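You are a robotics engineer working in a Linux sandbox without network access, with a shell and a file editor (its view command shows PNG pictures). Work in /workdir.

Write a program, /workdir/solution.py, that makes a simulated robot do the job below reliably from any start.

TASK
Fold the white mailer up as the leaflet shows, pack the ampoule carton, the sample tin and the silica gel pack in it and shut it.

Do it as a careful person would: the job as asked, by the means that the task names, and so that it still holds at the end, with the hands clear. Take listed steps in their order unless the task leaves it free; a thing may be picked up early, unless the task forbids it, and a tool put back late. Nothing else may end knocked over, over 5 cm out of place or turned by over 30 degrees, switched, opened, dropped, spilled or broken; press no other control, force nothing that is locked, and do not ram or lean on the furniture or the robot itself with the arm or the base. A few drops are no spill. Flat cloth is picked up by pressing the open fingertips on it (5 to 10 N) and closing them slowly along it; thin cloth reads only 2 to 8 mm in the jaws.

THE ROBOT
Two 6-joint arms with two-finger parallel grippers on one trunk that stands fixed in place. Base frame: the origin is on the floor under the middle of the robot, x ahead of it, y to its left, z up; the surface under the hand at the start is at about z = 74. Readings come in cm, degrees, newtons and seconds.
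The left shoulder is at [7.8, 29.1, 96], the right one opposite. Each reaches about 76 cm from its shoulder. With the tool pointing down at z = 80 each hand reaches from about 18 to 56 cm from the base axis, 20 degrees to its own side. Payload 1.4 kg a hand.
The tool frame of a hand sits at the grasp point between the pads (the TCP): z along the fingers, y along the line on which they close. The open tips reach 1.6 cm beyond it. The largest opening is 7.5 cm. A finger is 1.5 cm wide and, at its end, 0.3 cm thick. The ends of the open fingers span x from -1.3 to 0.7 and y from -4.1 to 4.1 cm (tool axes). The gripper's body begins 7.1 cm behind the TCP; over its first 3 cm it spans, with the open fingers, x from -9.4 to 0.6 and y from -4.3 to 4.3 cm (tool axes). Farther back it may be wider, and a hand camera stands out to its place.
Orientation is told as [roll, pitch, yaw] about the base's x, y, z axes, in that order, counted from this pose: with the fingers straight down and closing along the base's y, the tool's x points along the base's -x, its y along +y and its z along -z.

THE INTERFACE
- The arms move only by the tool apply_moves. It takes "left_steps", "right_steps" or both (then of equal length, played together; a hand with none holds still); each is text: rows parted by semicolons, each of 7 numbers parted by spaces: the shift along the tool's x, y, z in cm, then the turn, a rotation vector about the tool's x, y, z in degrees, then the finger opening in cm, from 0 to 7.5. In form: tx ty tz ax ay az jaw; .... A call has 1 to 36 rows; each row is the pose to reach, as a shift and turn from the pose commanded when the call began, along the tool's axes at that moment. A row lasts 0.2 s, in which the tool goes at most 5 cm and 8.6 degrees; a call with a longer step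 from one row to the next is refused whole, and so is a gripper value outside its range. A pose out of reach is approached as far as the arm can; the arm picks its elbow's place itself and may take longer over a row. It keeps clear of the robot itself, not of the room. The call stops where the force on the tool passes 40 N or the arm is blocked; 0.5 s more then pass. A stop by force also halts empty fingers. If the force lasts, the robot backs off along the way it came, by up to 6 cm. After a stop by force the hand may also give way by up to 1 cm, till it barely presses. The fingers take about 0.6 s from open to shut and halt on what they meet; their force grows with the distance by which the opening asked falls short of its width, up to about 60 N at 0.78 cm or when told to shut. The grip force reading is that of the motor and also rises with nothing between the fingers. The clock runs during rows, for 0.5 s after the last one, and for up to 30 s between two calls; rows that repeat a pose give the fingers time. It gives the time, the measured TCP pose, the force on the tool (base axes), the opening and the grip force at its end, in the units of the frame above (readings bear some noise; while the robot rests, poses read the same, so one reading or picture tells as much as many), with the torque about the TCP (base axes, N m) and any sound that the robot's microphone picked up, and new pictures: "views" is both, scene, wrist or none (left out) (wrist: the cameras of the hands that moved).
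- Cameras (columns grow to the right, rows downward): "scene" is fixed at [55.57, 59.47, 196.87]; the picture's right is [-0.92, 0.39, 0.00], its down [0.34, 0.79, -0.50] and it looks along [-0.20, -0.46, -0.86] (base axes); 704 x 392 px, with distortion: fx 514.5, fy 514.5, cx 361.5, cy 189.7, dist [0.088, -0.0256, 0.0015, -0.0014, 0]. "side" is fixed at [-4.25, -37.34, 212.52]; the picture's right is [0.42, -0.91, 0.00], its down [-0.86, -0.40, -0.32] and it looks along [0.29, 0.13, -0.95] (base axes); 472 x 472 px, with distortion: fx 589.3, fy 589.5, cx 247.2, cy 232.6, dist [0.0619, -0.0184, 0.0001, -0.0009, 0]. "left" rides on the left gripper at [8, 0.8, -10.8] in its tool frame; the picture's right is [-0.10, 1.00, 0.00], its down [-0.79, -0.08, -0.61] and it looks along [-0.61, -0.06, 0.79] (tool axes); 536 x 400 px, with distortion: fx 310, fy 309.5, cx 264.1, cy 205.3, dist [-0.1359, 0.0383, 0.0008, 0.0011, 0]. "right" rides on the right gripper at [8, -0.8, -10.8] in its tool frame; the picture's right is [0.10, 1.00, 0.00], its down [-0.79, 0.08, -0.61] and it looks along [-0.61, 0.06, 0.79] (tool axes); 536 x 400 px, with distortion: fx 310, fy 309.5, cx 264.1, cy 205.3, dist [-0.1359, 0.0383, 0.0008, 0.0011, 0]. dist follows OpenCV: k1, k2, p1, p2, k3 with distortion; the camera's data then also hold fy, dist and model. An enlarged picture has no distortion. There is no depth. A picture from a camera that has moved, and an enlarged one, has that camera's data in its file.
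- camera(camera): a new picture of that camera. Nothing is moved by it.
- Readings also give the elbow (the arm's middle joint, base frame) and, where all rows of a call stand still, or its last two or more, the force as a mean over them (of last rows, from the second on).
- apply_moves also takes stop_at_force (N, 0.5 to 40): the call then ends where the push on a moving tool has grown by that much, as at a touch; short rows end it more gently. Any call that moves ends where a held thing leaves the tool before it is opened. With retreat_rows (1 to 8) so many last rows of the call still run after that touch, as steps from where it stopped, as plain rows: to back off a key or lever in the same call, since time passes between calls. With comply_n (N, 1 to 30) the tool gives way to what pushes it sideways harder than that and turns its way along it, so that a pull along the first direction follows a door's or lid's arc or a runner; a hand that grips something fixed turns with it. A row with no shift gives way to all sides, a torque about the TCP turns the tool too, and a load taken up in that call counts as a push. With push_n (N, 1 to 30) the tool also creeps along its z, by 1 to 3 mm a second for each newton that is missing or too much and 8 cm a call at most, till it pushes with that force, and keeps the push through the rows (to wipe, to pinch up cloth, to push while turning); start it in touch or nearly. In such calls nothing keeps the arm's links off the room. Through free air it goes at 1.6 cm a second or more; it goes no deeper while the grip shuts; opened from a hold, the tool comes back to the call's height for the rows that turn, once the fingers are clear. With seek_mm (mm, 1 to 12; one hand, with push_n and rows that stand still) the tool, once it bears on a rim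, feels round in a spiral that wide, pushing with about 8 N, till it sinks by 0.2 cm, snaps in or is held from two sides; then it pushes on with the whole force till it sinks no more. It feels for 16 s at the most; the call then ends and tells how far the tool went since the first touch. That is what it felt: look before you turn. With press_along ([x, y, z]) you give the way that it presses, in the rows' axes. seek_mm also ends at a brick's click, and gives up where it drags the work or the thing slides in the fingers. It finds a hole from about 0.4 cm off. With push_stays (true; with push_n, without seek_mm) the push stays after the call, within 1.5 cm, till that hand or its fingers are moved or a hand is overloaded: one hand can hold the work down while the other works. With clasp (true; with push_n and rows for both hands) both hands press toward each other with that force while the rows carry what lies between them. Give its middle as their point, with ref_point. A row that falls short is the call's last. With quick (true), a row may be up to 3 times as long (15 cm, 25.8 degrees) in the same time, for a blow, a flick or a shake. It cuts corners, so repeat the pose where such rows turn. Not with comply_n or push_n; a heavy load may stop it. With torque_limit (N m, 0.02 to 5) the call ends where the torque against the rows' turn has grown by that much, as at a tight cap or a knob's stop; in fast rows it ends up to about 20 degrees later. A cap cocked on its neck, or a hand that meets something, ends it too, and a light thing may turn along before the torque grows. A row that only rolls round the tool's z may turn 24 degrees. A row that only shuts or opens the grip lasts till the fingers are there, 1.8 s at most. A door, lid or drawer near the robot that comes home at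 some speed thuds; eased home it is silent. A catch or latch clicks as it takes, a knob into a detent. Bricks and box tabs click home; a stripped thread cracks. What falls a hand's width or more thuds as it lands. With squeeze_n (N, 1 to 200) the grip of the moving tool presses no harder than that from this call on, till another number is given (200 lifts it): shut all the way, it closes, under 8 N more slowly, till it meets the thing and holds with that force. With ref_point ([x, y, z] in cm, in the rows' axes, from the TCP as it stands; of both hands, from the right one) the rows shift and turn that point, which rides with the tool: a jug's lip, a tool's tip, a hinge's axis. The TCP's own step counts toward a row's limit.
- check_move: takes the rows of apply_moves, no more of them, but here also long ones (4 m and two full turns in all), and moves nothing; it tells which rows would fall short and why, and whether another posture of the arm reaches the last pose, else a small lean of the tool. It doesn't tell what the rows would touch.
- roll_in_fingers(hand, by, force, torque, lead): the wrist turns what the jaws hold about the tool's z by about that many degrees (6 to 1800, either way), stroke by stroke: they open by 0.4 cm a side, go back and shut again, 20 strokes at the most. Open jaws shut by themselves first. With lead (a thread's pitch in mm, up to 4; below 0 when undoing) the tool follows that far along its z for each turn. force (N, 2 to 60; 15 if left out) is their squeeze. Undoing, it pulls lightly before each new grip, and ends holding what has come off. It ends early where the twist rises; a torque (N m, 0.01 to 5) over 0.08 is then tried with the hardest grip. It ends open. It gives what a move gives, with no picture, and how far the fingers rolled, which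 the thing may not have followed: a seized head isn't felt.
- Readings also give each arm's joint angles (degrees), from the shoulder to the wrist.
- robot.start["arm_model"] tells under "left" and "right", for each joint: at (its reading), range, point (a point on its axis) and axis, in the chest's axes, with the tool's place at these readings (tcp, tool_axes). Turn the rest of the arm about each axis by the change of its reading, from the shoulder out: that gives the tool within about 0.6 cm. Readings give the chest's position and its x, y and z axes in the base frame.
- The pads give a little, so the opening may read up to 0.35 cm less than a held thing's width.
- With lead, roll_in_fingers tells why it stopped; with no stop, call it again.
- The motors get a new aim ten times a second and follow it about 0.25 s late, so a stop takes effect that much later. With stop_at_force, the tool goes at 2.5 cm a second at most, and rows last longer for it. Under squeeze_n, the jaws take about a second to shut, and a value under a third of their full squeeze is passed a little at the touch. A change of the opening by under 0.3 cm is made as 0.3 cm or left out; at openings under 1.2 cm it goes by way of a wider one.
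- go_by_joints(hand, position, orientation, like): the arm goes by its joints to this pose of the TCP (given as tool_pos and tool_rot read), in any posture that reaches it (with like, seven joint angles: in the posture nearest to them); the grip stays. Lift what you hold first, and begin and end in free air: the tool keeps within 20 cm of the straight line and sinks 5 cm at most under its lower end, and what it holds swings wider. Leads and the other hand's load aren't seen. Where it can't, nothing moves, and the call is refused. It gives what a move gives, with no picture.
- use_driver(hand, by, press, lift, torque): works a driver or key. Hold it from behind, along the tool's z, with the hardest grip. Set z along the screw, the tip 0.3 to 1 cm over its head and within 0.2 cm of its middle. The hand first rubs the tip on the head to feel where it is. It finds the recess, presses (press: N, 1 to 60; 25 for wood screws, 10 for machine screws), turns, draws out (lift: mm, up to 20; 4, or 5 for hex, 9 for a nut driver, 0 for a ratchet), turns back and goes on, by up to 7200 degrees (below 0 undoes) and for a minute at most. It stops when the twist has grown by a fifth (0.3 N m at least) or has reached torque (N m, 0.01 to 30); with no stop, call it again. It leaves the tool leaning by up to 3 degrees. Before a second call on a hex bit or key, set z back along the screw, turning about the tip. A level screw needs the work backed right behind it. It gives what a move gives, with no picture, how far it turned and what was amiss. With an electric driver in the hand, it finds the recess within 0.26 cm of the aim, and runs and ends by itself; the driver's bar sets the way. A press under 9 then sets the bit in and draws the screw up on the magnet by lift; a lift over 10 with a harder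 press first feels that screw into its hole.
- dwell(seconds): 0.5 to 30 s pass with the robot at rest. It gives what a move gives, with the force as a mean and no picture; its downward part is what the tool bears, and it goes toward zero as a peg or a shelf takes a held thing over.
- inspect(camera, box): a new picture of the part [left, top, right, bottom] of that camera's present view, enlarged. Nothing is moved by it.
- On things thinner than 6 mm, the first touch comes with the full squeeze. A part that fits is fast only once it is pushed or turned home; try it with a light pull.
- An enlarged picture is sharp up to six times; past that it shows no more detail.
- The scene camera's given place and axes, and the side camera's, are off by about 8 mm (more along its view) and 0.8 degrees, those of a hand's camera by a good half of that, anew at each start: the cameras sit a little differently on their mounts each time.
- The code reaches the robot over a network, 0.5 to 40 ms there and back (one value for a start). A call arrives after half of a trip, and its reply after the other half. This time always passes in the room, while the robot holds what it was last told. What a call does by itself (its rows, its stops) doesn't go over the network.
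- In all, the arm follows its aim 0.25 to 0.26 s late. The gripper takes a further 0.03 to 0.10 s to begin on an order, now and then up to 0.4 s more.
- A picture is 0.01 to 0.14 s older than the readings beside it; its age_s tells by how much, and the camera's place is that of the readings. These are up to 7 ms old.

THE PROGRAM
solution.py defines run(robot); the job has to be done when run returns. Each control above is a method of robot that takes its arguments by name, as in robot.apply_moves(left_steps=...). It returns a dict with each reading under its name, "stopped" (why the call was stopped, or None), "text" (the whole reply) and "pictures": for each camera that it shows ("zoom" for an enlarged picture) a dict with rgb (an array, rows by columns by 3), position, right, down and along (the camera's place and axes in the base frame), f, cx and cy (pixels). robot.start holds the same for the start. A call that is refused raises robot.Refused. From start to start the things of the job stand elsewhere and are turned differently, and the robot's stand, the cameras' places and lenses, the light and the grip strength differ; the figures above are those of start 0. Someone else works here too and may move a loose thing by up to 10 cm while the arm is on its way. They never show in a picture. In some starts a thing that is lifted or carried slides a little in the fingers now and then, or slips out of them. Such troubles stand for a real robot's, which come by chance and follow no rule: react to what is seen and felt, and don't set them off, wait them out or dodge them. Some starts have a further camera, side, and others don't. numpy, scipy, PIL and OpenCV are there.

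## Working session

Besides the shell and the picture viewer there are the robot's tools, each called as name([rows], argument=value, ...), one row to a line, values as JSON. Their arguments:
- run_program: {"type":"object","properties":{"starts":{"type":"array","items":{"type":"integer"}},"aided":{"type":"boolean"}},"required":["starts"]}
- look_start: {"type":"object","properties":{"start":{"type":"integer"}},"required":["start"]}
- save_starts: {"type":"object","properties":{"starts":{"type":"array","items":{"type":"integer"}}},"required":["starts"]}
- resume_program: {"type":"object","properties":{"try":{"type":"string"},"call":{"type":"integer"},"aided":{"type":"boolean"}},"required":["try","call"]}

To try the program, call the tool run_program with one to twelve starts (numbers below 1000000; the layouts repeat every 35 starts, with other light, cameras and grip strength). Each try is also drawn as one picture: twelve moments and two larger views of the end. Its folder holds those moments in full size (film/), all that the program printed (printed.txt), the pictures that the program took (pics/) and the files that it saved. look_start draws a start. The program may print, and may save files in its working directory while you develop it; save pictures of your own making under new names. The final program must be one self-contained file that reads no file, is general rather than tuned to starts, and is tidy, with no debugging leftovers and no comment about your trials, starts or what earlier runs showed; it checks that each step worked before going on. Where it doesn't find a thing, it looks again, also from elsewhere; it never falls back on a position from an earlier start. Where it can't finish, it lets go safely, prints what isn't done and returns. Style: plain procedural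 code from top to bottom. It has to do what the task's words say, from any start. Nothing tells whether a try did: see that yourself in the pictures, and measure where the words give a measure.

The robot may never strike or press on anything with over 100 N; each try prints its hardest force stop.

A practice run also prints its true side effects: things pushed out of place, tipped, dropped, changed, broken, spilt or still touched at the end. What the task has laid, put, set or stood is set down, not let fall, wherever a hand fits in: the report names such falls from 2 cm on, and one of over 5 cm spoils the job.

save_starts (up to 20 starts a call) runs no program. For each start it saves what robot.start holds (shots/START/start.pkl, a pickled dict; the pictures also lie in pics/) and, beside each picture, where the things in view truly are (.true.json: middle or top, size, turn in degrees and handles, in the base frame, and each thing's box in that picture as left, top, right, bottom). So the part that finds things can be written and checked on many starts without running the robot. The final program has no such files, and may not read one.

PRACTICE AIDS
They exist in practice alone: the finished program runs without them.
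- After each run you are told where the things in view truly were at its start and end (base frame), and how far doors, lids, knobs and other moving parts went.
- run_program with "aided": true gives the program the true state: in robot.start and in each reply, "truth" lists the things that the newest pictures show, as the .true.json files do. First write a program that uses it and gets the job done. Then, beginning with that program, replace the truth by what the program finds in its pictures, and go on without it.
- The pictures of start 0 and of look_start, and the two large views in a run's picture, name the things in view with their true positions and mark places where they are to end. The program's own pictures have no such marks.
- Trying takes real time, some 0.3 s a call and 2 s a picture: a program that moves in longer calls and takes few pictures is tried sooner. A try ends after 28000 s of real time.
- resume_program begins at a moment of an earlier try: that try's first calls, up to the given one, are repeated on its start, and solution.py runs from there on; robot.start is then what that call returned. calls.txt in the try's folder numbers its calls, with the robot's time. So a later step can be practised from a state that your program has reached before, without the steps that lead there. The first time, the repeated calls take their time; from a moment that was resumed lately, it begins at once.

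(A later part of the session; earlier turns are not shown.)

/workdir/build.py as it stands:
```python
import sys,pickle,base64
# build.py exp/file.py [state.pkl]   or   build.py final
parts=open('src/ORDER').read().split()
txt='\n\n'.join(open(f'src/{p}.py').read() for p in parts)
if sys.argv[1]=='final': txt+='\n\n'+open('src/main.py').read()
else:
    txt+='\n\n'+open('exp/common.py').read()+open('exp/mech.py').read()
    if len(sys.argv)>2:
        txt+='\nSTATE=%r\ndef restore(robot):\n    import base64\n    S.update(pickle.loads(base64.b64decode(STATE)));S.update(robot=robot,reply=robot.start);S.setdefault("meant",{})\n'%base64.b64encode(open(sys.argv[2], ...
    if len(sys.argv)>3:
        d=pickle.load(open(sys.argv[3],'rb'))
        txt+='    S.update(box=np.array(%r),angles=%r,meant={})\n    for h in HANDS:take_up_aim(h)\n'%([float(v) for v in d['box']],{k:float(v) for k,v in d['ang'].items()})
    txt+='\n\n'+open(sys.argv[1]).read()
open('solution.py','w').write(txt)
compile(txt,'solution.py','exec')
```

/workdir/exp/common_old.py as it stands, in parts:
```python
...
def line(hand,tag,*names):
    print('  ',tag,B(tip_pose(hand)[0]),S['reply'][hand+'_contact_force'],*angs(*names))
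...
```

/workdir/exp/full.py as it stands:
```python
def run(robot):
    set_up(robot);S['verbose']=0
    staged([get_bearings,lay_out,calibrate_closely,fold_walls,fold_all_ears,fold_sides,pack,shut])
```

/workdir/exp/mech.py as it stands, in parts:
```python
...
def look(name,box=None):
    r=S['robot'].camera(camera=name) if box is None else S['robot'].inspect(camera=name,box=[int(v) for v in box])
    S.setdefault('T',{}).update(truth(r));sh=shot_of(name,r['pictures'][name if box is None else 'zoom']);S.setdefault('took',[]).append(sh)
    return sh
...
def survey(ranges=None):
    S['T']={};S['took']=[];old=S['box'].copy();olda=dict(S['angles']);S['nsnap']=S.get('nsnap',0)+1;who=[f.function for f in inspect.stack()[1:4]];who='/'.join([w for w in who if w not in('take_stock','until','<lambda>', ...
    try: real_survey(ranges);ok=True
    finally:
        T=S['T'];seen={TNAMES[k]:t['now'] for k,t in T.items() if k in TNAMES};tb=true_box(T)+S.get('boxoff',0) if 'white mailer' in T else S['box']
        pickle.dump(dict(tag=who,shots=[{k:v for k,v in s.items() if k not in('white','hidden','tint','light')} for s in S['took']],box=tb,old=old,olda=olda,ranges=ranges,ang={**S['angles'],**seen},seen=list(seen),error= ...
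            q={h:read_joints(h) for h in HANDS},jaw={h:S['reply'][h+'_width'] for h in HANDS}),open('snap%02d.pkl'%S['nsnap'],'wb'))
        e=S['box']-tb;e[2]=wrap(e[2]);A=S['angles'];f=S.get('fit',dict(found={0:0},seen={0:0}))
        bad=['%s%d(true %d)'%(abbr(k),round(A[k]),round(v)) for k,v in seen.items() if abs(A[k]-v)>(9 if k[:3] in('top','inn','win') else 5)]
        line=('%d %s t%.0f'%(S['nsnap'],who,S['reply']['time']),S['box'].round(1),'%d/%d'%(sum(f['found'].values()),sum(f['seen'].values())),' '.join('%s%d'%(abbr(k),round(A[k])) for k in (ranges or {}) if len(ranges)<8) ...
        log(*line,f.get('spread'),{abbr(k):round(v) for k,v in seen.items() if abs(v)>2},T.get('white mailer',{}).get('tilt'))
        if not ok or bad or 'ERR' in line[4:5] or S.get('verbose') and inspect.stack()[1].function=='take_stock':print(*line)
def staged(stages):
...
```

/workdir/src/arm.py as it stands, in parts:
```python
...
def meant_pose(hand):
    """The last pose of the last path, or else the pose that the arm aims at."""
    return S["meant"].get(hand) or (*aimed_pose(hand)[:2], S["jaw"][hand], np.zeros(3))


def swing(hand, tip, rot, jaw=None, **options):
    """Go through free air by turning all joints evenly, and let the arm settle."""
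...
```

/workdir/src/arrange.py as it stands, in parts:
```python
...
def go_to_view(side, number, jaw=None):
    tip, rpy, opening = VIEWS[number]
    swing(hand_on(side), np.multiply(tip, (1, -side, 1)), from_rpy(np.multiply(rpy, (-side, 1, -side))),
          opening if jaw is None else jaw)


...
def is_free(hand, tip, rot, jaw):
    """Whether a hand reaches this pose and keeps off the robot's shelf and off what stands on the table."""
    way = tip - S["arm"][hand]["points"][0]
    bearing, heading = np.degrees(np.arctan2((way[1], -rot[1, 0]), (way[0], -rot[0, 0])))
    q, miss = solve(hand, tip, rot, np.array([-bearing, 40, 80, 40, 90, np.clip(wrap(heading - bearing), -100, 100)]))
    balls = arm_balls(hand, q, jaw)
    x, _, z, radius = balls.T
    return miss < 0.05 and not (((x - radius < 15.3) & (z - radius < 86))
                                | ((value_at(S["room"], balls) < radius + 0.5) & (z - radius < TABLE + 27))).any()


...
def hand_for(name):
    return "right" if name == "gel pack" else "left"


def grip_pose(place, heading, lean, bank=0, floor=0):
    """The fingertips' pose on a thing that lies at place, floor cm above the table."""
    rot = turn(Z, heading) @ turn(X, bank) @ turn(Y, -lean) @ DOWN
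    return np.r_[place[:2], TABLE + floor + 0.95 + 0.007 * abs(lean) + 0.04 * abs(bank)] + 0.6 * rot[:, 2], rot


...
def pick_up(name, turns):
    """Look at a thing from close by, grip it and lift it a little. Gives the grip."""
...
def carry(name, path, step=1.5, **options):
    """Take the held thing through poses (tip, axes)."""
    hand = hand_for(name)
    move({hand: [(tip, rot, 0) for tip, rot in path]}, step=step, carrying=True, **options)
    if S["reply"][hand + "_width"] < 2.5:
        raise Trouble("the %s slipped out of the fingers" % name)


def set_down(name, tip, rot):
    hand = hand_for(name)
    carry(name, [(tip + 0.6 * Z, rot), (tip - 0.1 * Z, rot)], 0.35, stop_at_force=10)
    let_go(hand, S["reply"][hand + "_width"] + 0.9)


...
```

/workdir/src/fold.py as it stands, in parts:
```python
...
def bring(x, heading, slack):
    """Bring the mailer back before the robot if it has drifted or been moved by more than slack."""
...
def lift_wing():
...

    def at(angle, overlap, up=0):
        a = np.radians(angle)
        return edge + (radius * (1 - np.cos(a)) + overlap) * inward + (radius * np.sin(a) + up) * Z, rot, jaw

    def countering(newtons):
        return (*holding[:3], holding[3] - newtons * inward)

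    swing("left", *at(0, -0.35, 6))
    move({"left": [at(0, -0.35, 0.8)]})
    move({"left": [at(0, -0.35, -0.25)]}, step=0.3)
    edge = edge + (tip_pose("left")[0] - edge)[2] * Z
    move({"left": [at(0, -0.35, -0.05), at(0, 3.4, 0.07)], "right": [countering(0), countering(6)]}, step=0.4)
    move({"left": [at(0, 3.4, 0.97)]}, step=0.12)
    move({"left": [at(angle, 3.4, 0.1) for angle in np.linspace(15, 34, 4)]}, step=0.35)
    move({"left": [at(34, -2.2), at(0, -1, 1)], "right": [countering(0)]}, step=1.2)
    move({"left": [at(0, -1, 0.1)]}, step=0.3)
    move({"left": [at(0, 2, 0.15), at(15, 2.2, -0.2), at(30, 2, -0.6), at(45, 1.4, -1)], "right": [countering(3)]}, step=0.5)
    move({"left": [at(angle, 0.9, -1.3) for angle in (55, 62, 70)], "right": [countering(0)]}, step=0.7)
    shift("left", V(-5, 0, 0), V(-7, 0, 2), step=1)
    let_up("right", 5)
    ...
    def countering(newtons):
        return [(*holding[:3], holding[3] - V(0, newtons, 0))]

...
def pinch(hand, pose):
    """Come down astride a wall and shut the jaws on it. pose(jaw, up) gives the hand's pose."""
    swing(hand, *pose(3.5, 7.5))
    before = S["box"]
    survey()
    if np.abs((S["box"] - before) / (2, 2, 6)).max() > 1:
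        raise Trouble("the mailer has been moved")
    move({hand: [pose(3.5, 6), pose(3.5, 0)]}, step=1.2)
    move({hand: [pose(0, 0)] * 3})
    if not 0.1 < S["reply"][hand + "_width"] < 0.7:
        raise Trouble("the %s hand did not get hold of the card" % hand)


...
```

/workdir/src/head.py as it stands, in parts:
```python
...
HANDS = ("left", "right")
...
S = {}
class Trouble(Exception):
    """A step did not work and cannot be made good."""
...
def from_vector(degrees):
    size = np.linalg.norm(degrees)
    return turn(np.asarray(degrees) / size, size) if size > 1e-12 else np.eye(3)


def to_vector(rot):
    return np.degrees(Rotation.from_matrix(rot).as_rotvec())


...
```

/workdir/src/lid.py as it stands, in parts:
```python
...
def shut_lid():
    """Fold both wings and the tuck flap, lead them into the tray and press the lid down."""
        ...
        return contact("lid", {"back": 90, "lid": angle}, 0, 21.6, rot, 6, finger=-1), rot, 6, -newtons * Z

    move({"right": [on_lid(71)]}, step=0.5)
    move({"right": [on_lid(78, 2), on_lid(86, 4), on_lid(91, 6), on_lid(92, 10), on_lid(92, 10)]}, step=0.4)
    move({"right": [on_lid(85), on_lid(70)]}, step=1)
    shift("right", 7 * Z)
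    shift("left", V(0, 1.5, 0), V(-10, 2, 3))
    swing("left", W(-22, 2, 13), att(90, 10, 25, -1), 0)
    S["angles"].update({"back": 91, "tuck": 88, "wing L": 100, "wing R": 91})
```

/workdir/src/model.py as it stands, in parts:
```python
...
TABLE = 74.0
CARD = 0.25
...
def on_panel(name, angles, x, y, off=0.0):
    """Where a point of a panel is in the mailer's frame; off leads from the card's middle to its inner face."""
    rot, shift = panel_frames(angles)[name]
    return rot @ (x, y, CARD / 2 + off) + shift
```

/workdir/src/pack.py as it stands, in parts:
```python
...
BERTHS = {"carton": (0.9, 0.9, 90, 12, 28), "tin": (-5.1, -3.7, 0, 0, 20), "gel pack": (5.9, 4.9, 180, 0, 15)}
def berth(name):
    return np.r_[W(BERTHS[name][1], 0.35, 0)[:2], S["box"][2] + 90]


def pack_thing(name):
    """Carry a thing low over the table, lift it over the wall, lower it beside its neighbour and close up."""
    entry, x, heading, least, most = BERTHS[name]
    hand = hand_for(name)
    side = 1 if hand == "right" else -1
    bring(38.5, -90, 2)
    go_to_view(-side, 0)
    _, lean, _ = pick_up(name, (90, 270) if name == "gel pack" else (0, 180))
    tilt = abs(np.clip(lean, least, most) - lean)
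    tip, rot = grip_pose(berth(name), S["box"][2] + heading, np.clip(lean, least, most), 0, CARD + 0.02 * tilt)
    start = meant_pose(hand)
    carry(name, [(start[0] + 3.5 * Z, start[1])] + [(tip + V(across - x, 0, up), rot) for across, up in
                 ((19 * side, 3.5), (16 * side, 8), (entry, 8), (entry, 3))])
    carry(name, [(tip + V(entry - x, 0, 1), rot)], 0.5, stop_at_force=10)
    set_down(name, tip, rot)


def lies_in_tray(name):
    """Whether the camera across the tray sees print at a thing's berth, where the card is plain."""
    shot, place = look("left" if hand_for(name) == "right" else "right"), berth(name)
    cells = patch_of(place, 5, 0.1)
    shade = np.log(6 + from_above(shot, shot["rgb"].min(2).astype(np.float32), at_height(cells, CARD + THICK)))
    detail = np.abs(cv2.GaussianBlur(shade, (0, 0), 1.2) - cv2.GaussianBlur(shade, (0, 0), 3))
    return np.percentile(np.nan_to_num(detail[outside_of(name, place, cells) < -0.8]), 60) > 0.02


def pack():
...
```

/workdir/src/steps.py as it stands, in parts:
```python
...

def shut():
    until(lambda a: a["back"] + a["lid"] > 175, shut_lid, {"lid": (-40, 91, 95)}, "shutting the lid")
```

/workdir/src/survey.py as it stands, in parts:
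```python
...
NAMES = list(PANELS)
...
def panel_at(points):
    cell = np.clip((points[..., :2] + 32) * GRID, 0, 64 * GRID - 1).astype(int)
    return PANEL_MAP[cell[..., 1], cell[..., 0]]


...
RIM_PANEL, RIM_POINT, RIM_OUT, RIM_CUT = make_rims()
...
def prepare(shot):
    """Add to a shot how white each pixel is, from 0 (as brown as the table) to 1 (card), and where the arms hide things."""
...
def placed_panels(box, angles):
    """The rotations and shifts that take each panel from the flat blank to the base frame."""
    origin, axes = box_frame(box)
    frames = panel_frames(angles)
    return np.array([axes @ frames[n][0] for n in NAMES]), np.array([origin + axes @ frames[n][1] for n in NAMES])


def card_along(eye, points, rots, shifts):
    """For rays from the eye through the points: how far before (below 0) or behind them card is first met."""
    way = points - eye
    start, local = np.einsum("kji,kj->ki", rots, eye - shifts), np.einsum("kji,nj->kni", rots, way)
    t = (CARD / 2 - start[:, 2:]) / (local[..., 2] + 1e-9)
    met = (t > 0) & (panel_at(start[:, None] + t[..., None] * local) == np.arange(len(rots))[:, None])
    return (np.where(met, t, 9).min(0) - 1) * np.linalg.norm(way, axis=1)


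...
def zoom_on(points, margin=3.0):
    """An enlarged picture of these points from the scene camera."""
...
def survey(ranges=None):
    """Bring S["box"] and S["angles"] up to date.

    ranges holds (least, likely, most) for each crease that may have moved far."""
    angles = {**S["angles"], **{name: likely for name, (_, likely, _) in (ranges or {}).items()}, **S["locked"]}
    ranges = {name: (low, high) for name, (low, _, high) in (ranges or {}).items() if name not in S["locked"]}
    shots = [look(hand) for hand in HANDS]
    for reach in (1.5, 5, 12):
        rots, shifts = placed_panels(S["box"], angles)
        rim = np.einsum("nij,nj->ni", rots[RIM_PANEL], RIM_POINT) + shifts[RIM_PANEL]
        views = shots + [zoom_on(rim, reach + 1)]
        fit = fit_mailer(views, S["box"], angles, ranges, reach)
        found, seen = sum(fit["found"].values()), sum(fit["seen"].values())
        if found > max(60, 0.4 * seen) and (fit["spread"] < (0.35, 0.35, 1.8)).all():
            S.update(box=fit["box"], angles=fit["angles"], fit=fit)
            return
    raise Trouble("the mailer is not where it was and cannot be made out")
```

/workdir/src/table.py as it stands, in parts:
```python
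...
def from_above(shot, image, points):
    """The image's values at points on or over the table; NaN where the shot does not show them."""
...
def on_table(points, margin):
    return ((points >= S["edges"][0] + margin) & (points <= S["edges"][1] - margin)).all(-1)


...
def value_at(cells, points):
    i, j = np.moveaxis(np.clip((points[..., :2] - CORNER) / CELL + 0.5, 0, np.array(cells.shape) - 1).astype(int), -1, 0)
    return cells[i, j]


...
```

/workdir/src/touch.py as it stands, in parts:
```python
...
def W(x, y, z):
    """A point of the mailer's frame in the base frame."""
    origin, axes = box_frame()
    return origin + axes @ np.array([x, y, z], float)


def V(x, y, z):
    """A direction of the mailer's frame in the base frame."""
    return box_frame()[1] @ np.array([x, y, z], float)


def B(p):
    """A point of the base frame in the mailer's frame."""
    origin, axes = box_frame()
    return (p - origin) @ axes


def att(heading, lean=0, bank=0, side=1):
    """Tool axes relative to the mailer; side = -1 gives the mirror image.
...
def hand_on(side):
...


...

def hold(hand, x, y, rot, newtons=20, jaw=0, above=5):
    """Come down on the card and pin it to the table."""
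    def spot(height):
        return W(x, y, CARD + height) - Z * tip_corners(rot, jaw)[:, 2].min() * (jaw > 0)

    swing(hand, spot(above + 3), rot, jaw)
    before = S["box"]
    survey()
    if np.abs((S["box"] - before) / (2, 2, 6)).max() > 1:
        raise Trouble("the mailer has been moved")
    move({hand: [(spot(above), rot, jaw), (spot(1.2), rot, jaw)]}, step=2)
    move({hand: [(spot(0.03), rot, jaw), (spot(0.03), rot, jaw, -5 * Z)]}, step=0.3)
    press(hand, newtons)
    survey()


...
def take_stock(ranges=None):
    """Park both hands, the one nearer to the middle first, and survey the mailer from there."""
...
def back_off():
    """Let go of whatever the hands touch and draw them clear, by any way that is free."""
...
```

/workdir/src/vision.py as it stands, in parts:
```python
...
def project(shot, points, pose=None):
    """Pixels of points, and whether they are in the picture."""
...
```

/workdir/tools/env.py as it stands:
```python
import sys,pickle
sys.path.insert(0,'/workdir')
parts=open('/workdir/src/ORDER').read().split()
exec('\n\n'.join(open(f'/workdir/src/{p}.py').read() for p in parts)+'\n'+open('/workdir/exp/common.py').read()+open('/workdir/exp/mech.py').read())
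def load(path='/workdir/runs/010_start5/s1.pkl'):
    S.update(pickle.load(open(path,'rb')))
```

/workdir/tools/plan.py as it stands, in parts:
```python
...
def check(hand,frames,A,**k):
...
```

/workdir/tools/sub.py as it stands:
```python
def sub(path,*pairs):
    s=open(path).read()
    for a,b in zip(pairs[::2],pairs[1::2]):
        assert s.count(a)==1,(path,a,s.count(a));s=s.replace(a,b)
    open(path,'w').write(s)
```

```bash
cd /workdir && python3 - <<'E'
exec(open('tools/sub.py').read())
sub('src/fold.py','''    def at(angle, overlap, up=0):
        a = np.radians(angle)
        return edge + (radius * (1 - np.cos(a)) + overlap) * inward + (radius * np.sin(a) + up) * Z, rot, jaw
''','''    def at(angle, overlap, up=0, newtons=0):
        a = np.radians(angle)
        return edge + (radius * (1 - np.cos(a)) + overlap) * inward + (radius * np.sin(a) + up) * Z, rot, jaw, -newtons * Z
''','''    swing("left", *at(0, -0.35, 6))
''','''    swing("left", *at(0, -0.35, 6)[:3])
''','''[at(0, -0.35, -0.25)]}''','''[at(0, -0.35, -0.25), at(0, -0.35, -0.25, 4)]}''',
'''[at(0, -0.35, -0.05), at(0, 3.4, 0.07)], "right": [countering(0), countering(6)]}, step=0.4)''',
'''[at(0, -0.35, -0.05, 2), at(0, 1, -0.05, 2), at(0, 3.4, 0.07)], "right": [countering(n) for n in (0, 2, 6)]},
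         step=0.4)''')
sub('src/survey.py','''def card_along(''','''def placed_rim(angles):
    """Where the panels' rim points are in the base frame."""
    rots, shifts = placed_panels(S["box"], angles)
    return np.einsum("nij,nj->ni", rots[RIM_PANEL], RIM_POINT) + shifts[RIM_PANEL]


def card_along(''','''        rots, shifts = placed_panels(S["box"], angles)
        rim = np.einsum("nij,nj->ni", rots[RIM_PANEL], RIM_POINT) + shifts[RIM_PANEL]
        views = shots + [zoom_on(rim, reach + 1)]
''','''        views = shots + [zoom_on(placed_rim(angles), reach + 1)]
''')
sub('src/arrange.py','''keeps off the robot's shelf and off what stands on the table."""''','''keeps off the robot's shelf, what stands on the table and the mailer's walls."""''',
'''    return miss < 0.05 and not (((x - radius < 15.3) & (z - radius < 86))
                                | ((value_at(S["room"], balls) < radius + 0.5) & (z - radius < TABLE + 27))).any()
''','''    rim = placed_rim(S["angles"])
    to_card = np.linalg.norm(rim[rim[:, 2] > TABLE + 4, None] - balls[:, :3], axis=2).min(0, initial=99)
    return miss < 0.05 and not (((x - radius < 15.3) & (z - radius < 86)) | (to_card < radius + 0.3)
                                | ((value_at(S["room"], balls) < radius + 0.5) & (z - radius < TABLE + 27))).any()
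''')
s=open('src/pack.py').read()
a=s.index('def pack_thing');b=s.index('def lies_in_tray')
s=s[:a]+'''def way_to_tray(side, end):
    """Poses that lead a hand low over the table and round the lid to the pose end beside the tray."""
    hand, (tip, rot) = hand_on(side), meant_pose(hand_on(side))[:2]
    start, ways = (tip + 3.5 * Z, rot), []
    for out in (3, 7, 11, 0):
        beside = end[0] + V(out * side, 0, 0)
        abreast = start[0] + V(B(beside)[0] - B(start[0])[0], 0, 0)
        for corners in ([], [(abreast, rot)]):
            ways.append([start, *corners, (beside, att(90, 15)), (beside, end[1]), end])

    def blocked(way):
        return sum(not is_free(hand, a[0] + t * (b[0] - a[0]), from_vector(t * to_vector(b[1] @ a[1].T)) @ a[1], 5)
                   for a, b in zip(way[:-2], way[1:]) for t in (0.25, 0.5, 0.75, 1))

    return next((way for way in ways if not blocked(way)), None) or min(ways, key=blocked)


def pack_thing(name):
    """Carry a thing low over the table, lift it over the wall, lower it beside its neighbour and close up."""
    entry, x, heading, least, most = BERTHS[name]
    hand = hand_for(name)
    side = 1 if hand == "right" else -1
    bring(38.5, -90, 2)
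    for other in (-side, side):
        go_to_view(other, 0)
    _, lean, _ = pick_up(name, (90, 270) if name == "gel pack" else (0, 180))

    def at(across, up):
        tilt = np.clip(lean, least, most)
        tip, rot = grip_pose(berth(name), S["box"][2] + heading, tilt, 0, CARD + 0.02 * abs(tilt - lean))
        return tip + V(across - x, 0, up), rot

    carry(name, way_to_tray(side, at(19 * side, 3.5)))
    confirm_place()
    carry(name, [at(16 * side, 8), at(entry, 8)])
    survey()
    carry(name, [at(entry, 8), at(entry, 3)])
    carry(name, [at(entry, 1)], 0.5, stop_at_force=10)
    set_down(name, *at(x, 0))


'''+s[b:]
open('src/pack.py','w').write(s)
sub('src/touch.py','''    before = S["box"]
    survey()
    if np.abs((S["box"] - before) / (2, 2, 6)).max() > 1:
        raise Trouble("the mailer has been moved")
''','''    confirm_place()
''','''def hold(hand''','''def confirm_place():
    before = S["box"]
    survey()
    if np.abs((S["box"] - before) / (2, 2, 6)).max() > 1:
        raise Trouble("the mailer has been moved")


def hold(hand''')
sub('src/fold.py','''    before = S["box"]
    survey()
    if np.abs((S["box"] - before) / (2, 2, 6)).max() > 1:
        raise Trouble("the mailer has been moved")
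''','''    confirm_place()
''')
sub('exp/mech.py',"not in('take_stock',","not in('take_stock','confirm_place',")
E
python3 build.py exp/full.py; ls runs/103_start105/snap*.pkl | tail -3; ls runs/108_start105/snap*.pkl | tail -1; tail -4 runs/103_start105/detail.txt | cut -c1-250
```

```text
runs/103_start105/snap52.pkl
runs/103_start105/snap53.pkl
runs/103_start105/snap54.pkl
runs/108_start105/snap50.pkl
53 shut_lid/shut t867 [  34.2   -1.1 -107.6] 148/224  ERR [0.2 0.1 1.4] t123(true 6) l-1(true 13) WL135(true 103)  [0.14 0.13 0.79] {'t': 6, 'l': 13, 'beL': 90, 'TL': 83, 'OL': 90, 'IL': 97, 'WL': 103, 'WR': 91, 'feL': 90, 'B': 91, 'TR': 80} 0
TROUBLE t 880.5 [('move', 320), ('shut_lid', 1936), ('until', 1954), ('shut', 1992)] ['stopped in row 9 (right hand): the force on the tool passed its limit at 44 N (the readings are from after the stop); the commanded pose is now the measured one'] 
54 shut t894 [  27.1    0.5 -115. ] 311/522 l93 WL135(true 103)  [0.08 0.09 0.29] {'WR': 91, 'TL': 83, 'TR': 80, 'WL': 103, 'beR': 90, 'OL': 90, 'OR': 90, 'IL': 96, 'IR': 99, 'beL': 90, 'feL': 90} 0
saved shut 894.1
```

```bash
cd /workdir && cat > tmp/g.py <<'E'
exec(open('/workdir/tools/env.py').read())
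load('/workdir/runs/108_start105/pack.pkl')
def outside_shut(shot, points):
    """How white points look that should show bare table if the mailer were shut; NaN for all others."""
    eye = shot["pose"][0]
    ground = eye + (points - eye) * (TABLE - eye[2]) / np.minimum(points[..., 2:] - eye[2], -1e-3)
    corners = np.array([W(x, y, z) for x in (-9.8, 9.8) for y in (-6.5, 6.5) for z in (0, 7.1)])
    white = shot["white"].copy()
    cv2.fillConvexPoly(white, cv2.convexHull(project(shot, corners)[0].round().astype(np.int32)), np.nan)
    return np.where(on_table(ground, 1) & (value_at(S["room"], ground) > 1), from_above(shot, white, points), np.nan)
def scores(shots,name,angs,base,ys):
    out=[]
    for a in angs:
        pts=np.array([[W(*on_panel(name,{**base,name:a},x,y)) for x in np.arange(-7.5,7.6,1.5)] for y in ys])
        w=np.array([outside_shut(s,pts) for s in shots]);out.append(((w>.5).sum(),(w<=.5).sum()))
    return np.array(out)
for f in sys.argv[1:]:
    d=pickle.load(open('runs/'+f+'.pkl','rb'));load('runs/'+f.split('/')[0]+'/pack.pkl');S.update(box=d['box'],error=d['error'],tints=d['tints'])
    shots=[prepare(s) for s in d['shots']]
    A=np.array([-35,-20,0,20,40,50,60,70,75,80,85,90]);sc=scores(shots,'lid',A,{'back':90},np.arange(13,23.9,.9))
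    print(f,round(d['ang']['lid']),' '.join('%d:%d/%d'%(a,*s) for a,s in zip(A,sc)))
    A=np.array([20,40,60,75]);sc=scores(shots,'tuck',A,{'back':90,'lid':88},np.arange(24.5,29.3,.9));print('   tuck',' '.join('%d:%d/%d'%(a,*s) for a,s in zip(A,sc)))
E
l(){ f=$(ls runs/$1/snap*.pkl | tail -1); f=${f#runs/}; echo ${f%.pkl}; }; python3 tmp/g.py 103_start105/snap54 $(l 108_start105) $(l 108_start107) $(l 108_start115) $(l 108_start131) 108_start105/snap42
```

```text
Traceback (most recent call last):
  File "/workdir/tmp/g.py", line 20, in <module>
    A=np.array([-35,-20,0,20,40,50,60,70,75,80,85,90]);sc=scores(shots,'lid',A,{'back':90},np.arange(13,23.9,.9))
                                                          ~~~~~~^^^^^^^^^^^^^^^^^^^^^^^^^^^^^^^^^^^^^^^^^^^^^^^^^
  File "/workdir/tmp/g.py", line 15, in scores
    w=np.array([outside_shut(s,pts) for s in shots]);out.append(((w>.5).sum(),(w<=.5).sum()))
                ~~~~~~~~~~~~^^^^^^^
  File "/workdir/tmp/g.py", line 10, in outside_shut
    return np.where(on_table(ground, 1) & (value_at(S["room"], ground) > 1), from_above(shot, white, points), np.nan)
                    ~~~~~~~~^^^^^^^^^^^
  File "<string>", line 1079, in on_table
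ValueError: operands could not be broadcast together with shapes (13,11,3) (2,) 
```

```bash
cd /workdir && sed -i 's/on_table(ground, 1)/on_table(ground[..., :2], 1)/' tmp/g.py; l(){ f=$(ls runs/$1/snap*.pkl | tail -1); f=${f#runs/}; echo ${f%.pkl}; }; python3 tmp/g.py 103_start105/snap54 $(l 108_start105) $(l 108_start107) $(l 108_start115) $(l 108_start131) 108_start105/snap42
```

```text
103_start105/snap54 93 -35:5/205 -20:4/187 0:0/129 20:11/86 40:10/19 50:12/5 60:11/0 70:5/1 75:2/1 80:0/0 85:0/0 90:0/0
   tuck 20:6/4 40:5/4 60:0/15 75:0/11
108_start105/snap50 86 -35:0/130 -20:1/93 0:1/105 20:1/137 40:3/112 50:1/97 60:0/74 70:0/38 75:0/22 80:0/5 85:0/0 90:0/0
   tuck 20:5/49 40:2/62 60:0/47 75:0/13
108_start107/snap56 86 -35:0/127 -20:0/76 0:0/92 20:0/132 40:0/108 50:0/102 60:0/77 70:0/44 75:0/23 80:0/6 85:0/0 90:0/0
   tuck 20:0/23 40:0/27 60:0/50 75:0/11
108_start115/snap66 85 -35:0/96 -20:0/71 0:0/94 20:0/158 40:0/116 50:0/100 60:0/80 70:0/41 75:0/21 80:0/5 85:0/0 90:0/0
   tuck 20:0/0 40:0/0 60:0/0 75:0/0
108_start131/snap56 86 -35:0/74 -20:0/92 0:0/126 20:0/210 40:0/100 50:0/91 60:0/75 70:0/42 75:0/23 80:0/7 85:0/0 90:0/0
   tuck 20:0/67 40:0/68 60:0/73 75:0/16
108_start105/snap42 -33 -35:144/1 -20:134/5 0:49/50 20:79/36 40:2/102 50:2/86 60:0/69 70:0/38 75:0/22 80:0/5 85:0/0 90:0/0
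   tuck 20:4/66 40:3/88 60:3/81 75:0/40
```

```bash
cd /workdir && cat >> src/lid.py <<'E'


def card_outside(shots, name, **angles):
    """How strongly the shots speak for a panel at these angles where a shut mailer would leave the table bare."""
    number, flat = NAMES.index(name), 0.5 * np.dstack(np.mgrid[-16:17, 25:60])
    rots, shifts = placed_panels(S["box"], {"back": 90, **angles})
    points = flat @ rots[number, :, :2].T + shifts[number]
    corners = np.array([W(x, y, z) for x in (-9.8, 9.8) for y in (-6.5, 6.5) for z in (0, 7.1)])
    score = 0
    for shot in shots:
        eye, white = shot["pose"][0], shot["white"].copy()
        cv2.fillConvexPoly(white, cv2.convexHull(project(shot, corners)[0].round().astype(np.int32)), np.nan)
        ground = eye[:2] + (points - eye)[..., :2] * (TABLE - eye[2]) / np.minimum(points[..., 2:] - eye[2], -1e-3)
        white = from_above(shot, white, points)[(panel_at(flat) == number) & on_table(ground, 1) & (value_at(S["room"], ground) > 1)]
        score += (white > 0.5).sum() - (white < 0.5).sum()
    return score


def is_shut():
    """Whether neither the lid nor the tuck flap shows outside the tray. If the lid does, its angle is noted."""
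    shots = [look(hand) for hand in HANDS] + [zoom_on(W(0, 0, 8)[None], 22)]
    score, lid = max((card_outside(shots, "lid", lid=lid), lid) for lid in range(-40, 86, 3))
    if score > 8:
        S["angles"]["lid"] = lid
    return score <= 8 and all(card_outside(shots, "tuck", lid=88, tuck=tuck) <= 15 for tuck in (45, 60, 75))
E
cat > tmp/g.py <<'E'
exec(open('/workdir/tools/env.py').read())
for f in sys.argv[1:]:
    d=pickle.load(open('runs/'+f+'.pkl','rb'));load('runs/'+f.split('/')[0]+'/pack.pkl');S.update(box=d['box'],error=d['error'],tints=d['tints'])
    shots=[prepare(s) for s in d['shots']];t=time.time()
    print(f,round(d['ang']['lid']),' '.join('%d:%d'%(a,card_outside(shots,'lid',lid=a)) for a in (-35,-20,0,20,40,50,60,70,75,80,83,85)),'tuck',[int(card_outside(shots,'tuck',lid=88,tuck=a)) for a in (45,60,75)],round(time.time()-t,2))
E
l(){ f=$(ls runs/$1/snap*.pkl | tail -1); f=${f#runs/}; echo ${f%.pkl}; }; python3 tmp/g.py 103_start105/snap54 $(l 108_start105) $(l 108_start107) $(l 108_start115) $(l 108_start131) 108_start105/snap42
```

```text
103_start105/snap54 93 -35:-1111 -20:-1027 0:-727 20:-459 40:-37 50:29 60:65 70:28 75:11 80:0 83:0 85:0 tuck [-6, -53, -83] 0.04
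108_start105/snap50 86 -35:-691 -20:-511 0:-559 20:-752 40:-576 50:-508 60:-389 70:-219 75:-123 80:-40 83:-6 85:0 tuck [-325, -294, -110] 0.03
108_start107/snap56 86 -35:-664 -20:-423 0:-500 20:-751 40:-565 50:-523 60:-399 70:-234 75:-130 80:-40 83:-5 85:0 tuck [-159, -255, -87] 0.03
108_start115/snap66 85 -35:-501 -20:-390 0:-485 20:-825 40:-607 50:-534 60:-397 70:-221 75:-125 80:-39 83:-4 85:0 tuck [0, 0, 0] 0.03
108_start131/snap56 86 -35:-434 -20:-513 0:-695 20:-1162 40:-518 50:-476 60:-373 70:-219 75:-125 80:-38 83:-4 85:0 tuck [-403, -426, -155] 0.03
108_start105/snap42 -33 -35:785 -20:709 0:35 20:237 40:-521 50:-452 60:-359 70:-214 75:-122 80:-38 83:-7 85:0 tuck [-412, -427, -280] 0.03
```

```bash
cd /workdir
python3 - <<'E'
exec(open('tools/sub.py').read())
s=open('src/steps.py').read()
s=s[:s.index('def shut()')]+'''def shut():
    for _ in range(3):
        try:
            if S["angles"]["lid"] < 25:
                shut_lid()
        except Trouble as trouble:
            print("shutting the lid: %s" % trouble)
            back_off()
        take_stock({"lid": (-40, S["angles"]["lid"], 95)})
        if is_shut():
            return
        survey({name: (0, S["angles"][name], 140) for name in ("tuck", "wing L", "wing R")})
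    raise Trouble("the lid does not stay shut")
'''
open('src/steps.py','w').write(s)
sub('src/steps.py','tries=3','tries=4')
sub('src/lid.py','''{"back": 91, "tuck": 88,''','''{"back": 91, "lid": 91, "tuck": 88,''')
sub('exp/mech.py',"if not ok or bad or 'ERR' in line[4:5] or S.get('verbose') and inspect.stack()[1].function=='take_stock':print(*line)",
"if not ok or len(bad)>1 and S.setdefault('nbad',[0]).append(0) is None and len(S['nbad'])<4:print(*line)")
E
python3 build.py exp/full.py
```

```text
(no output)
```

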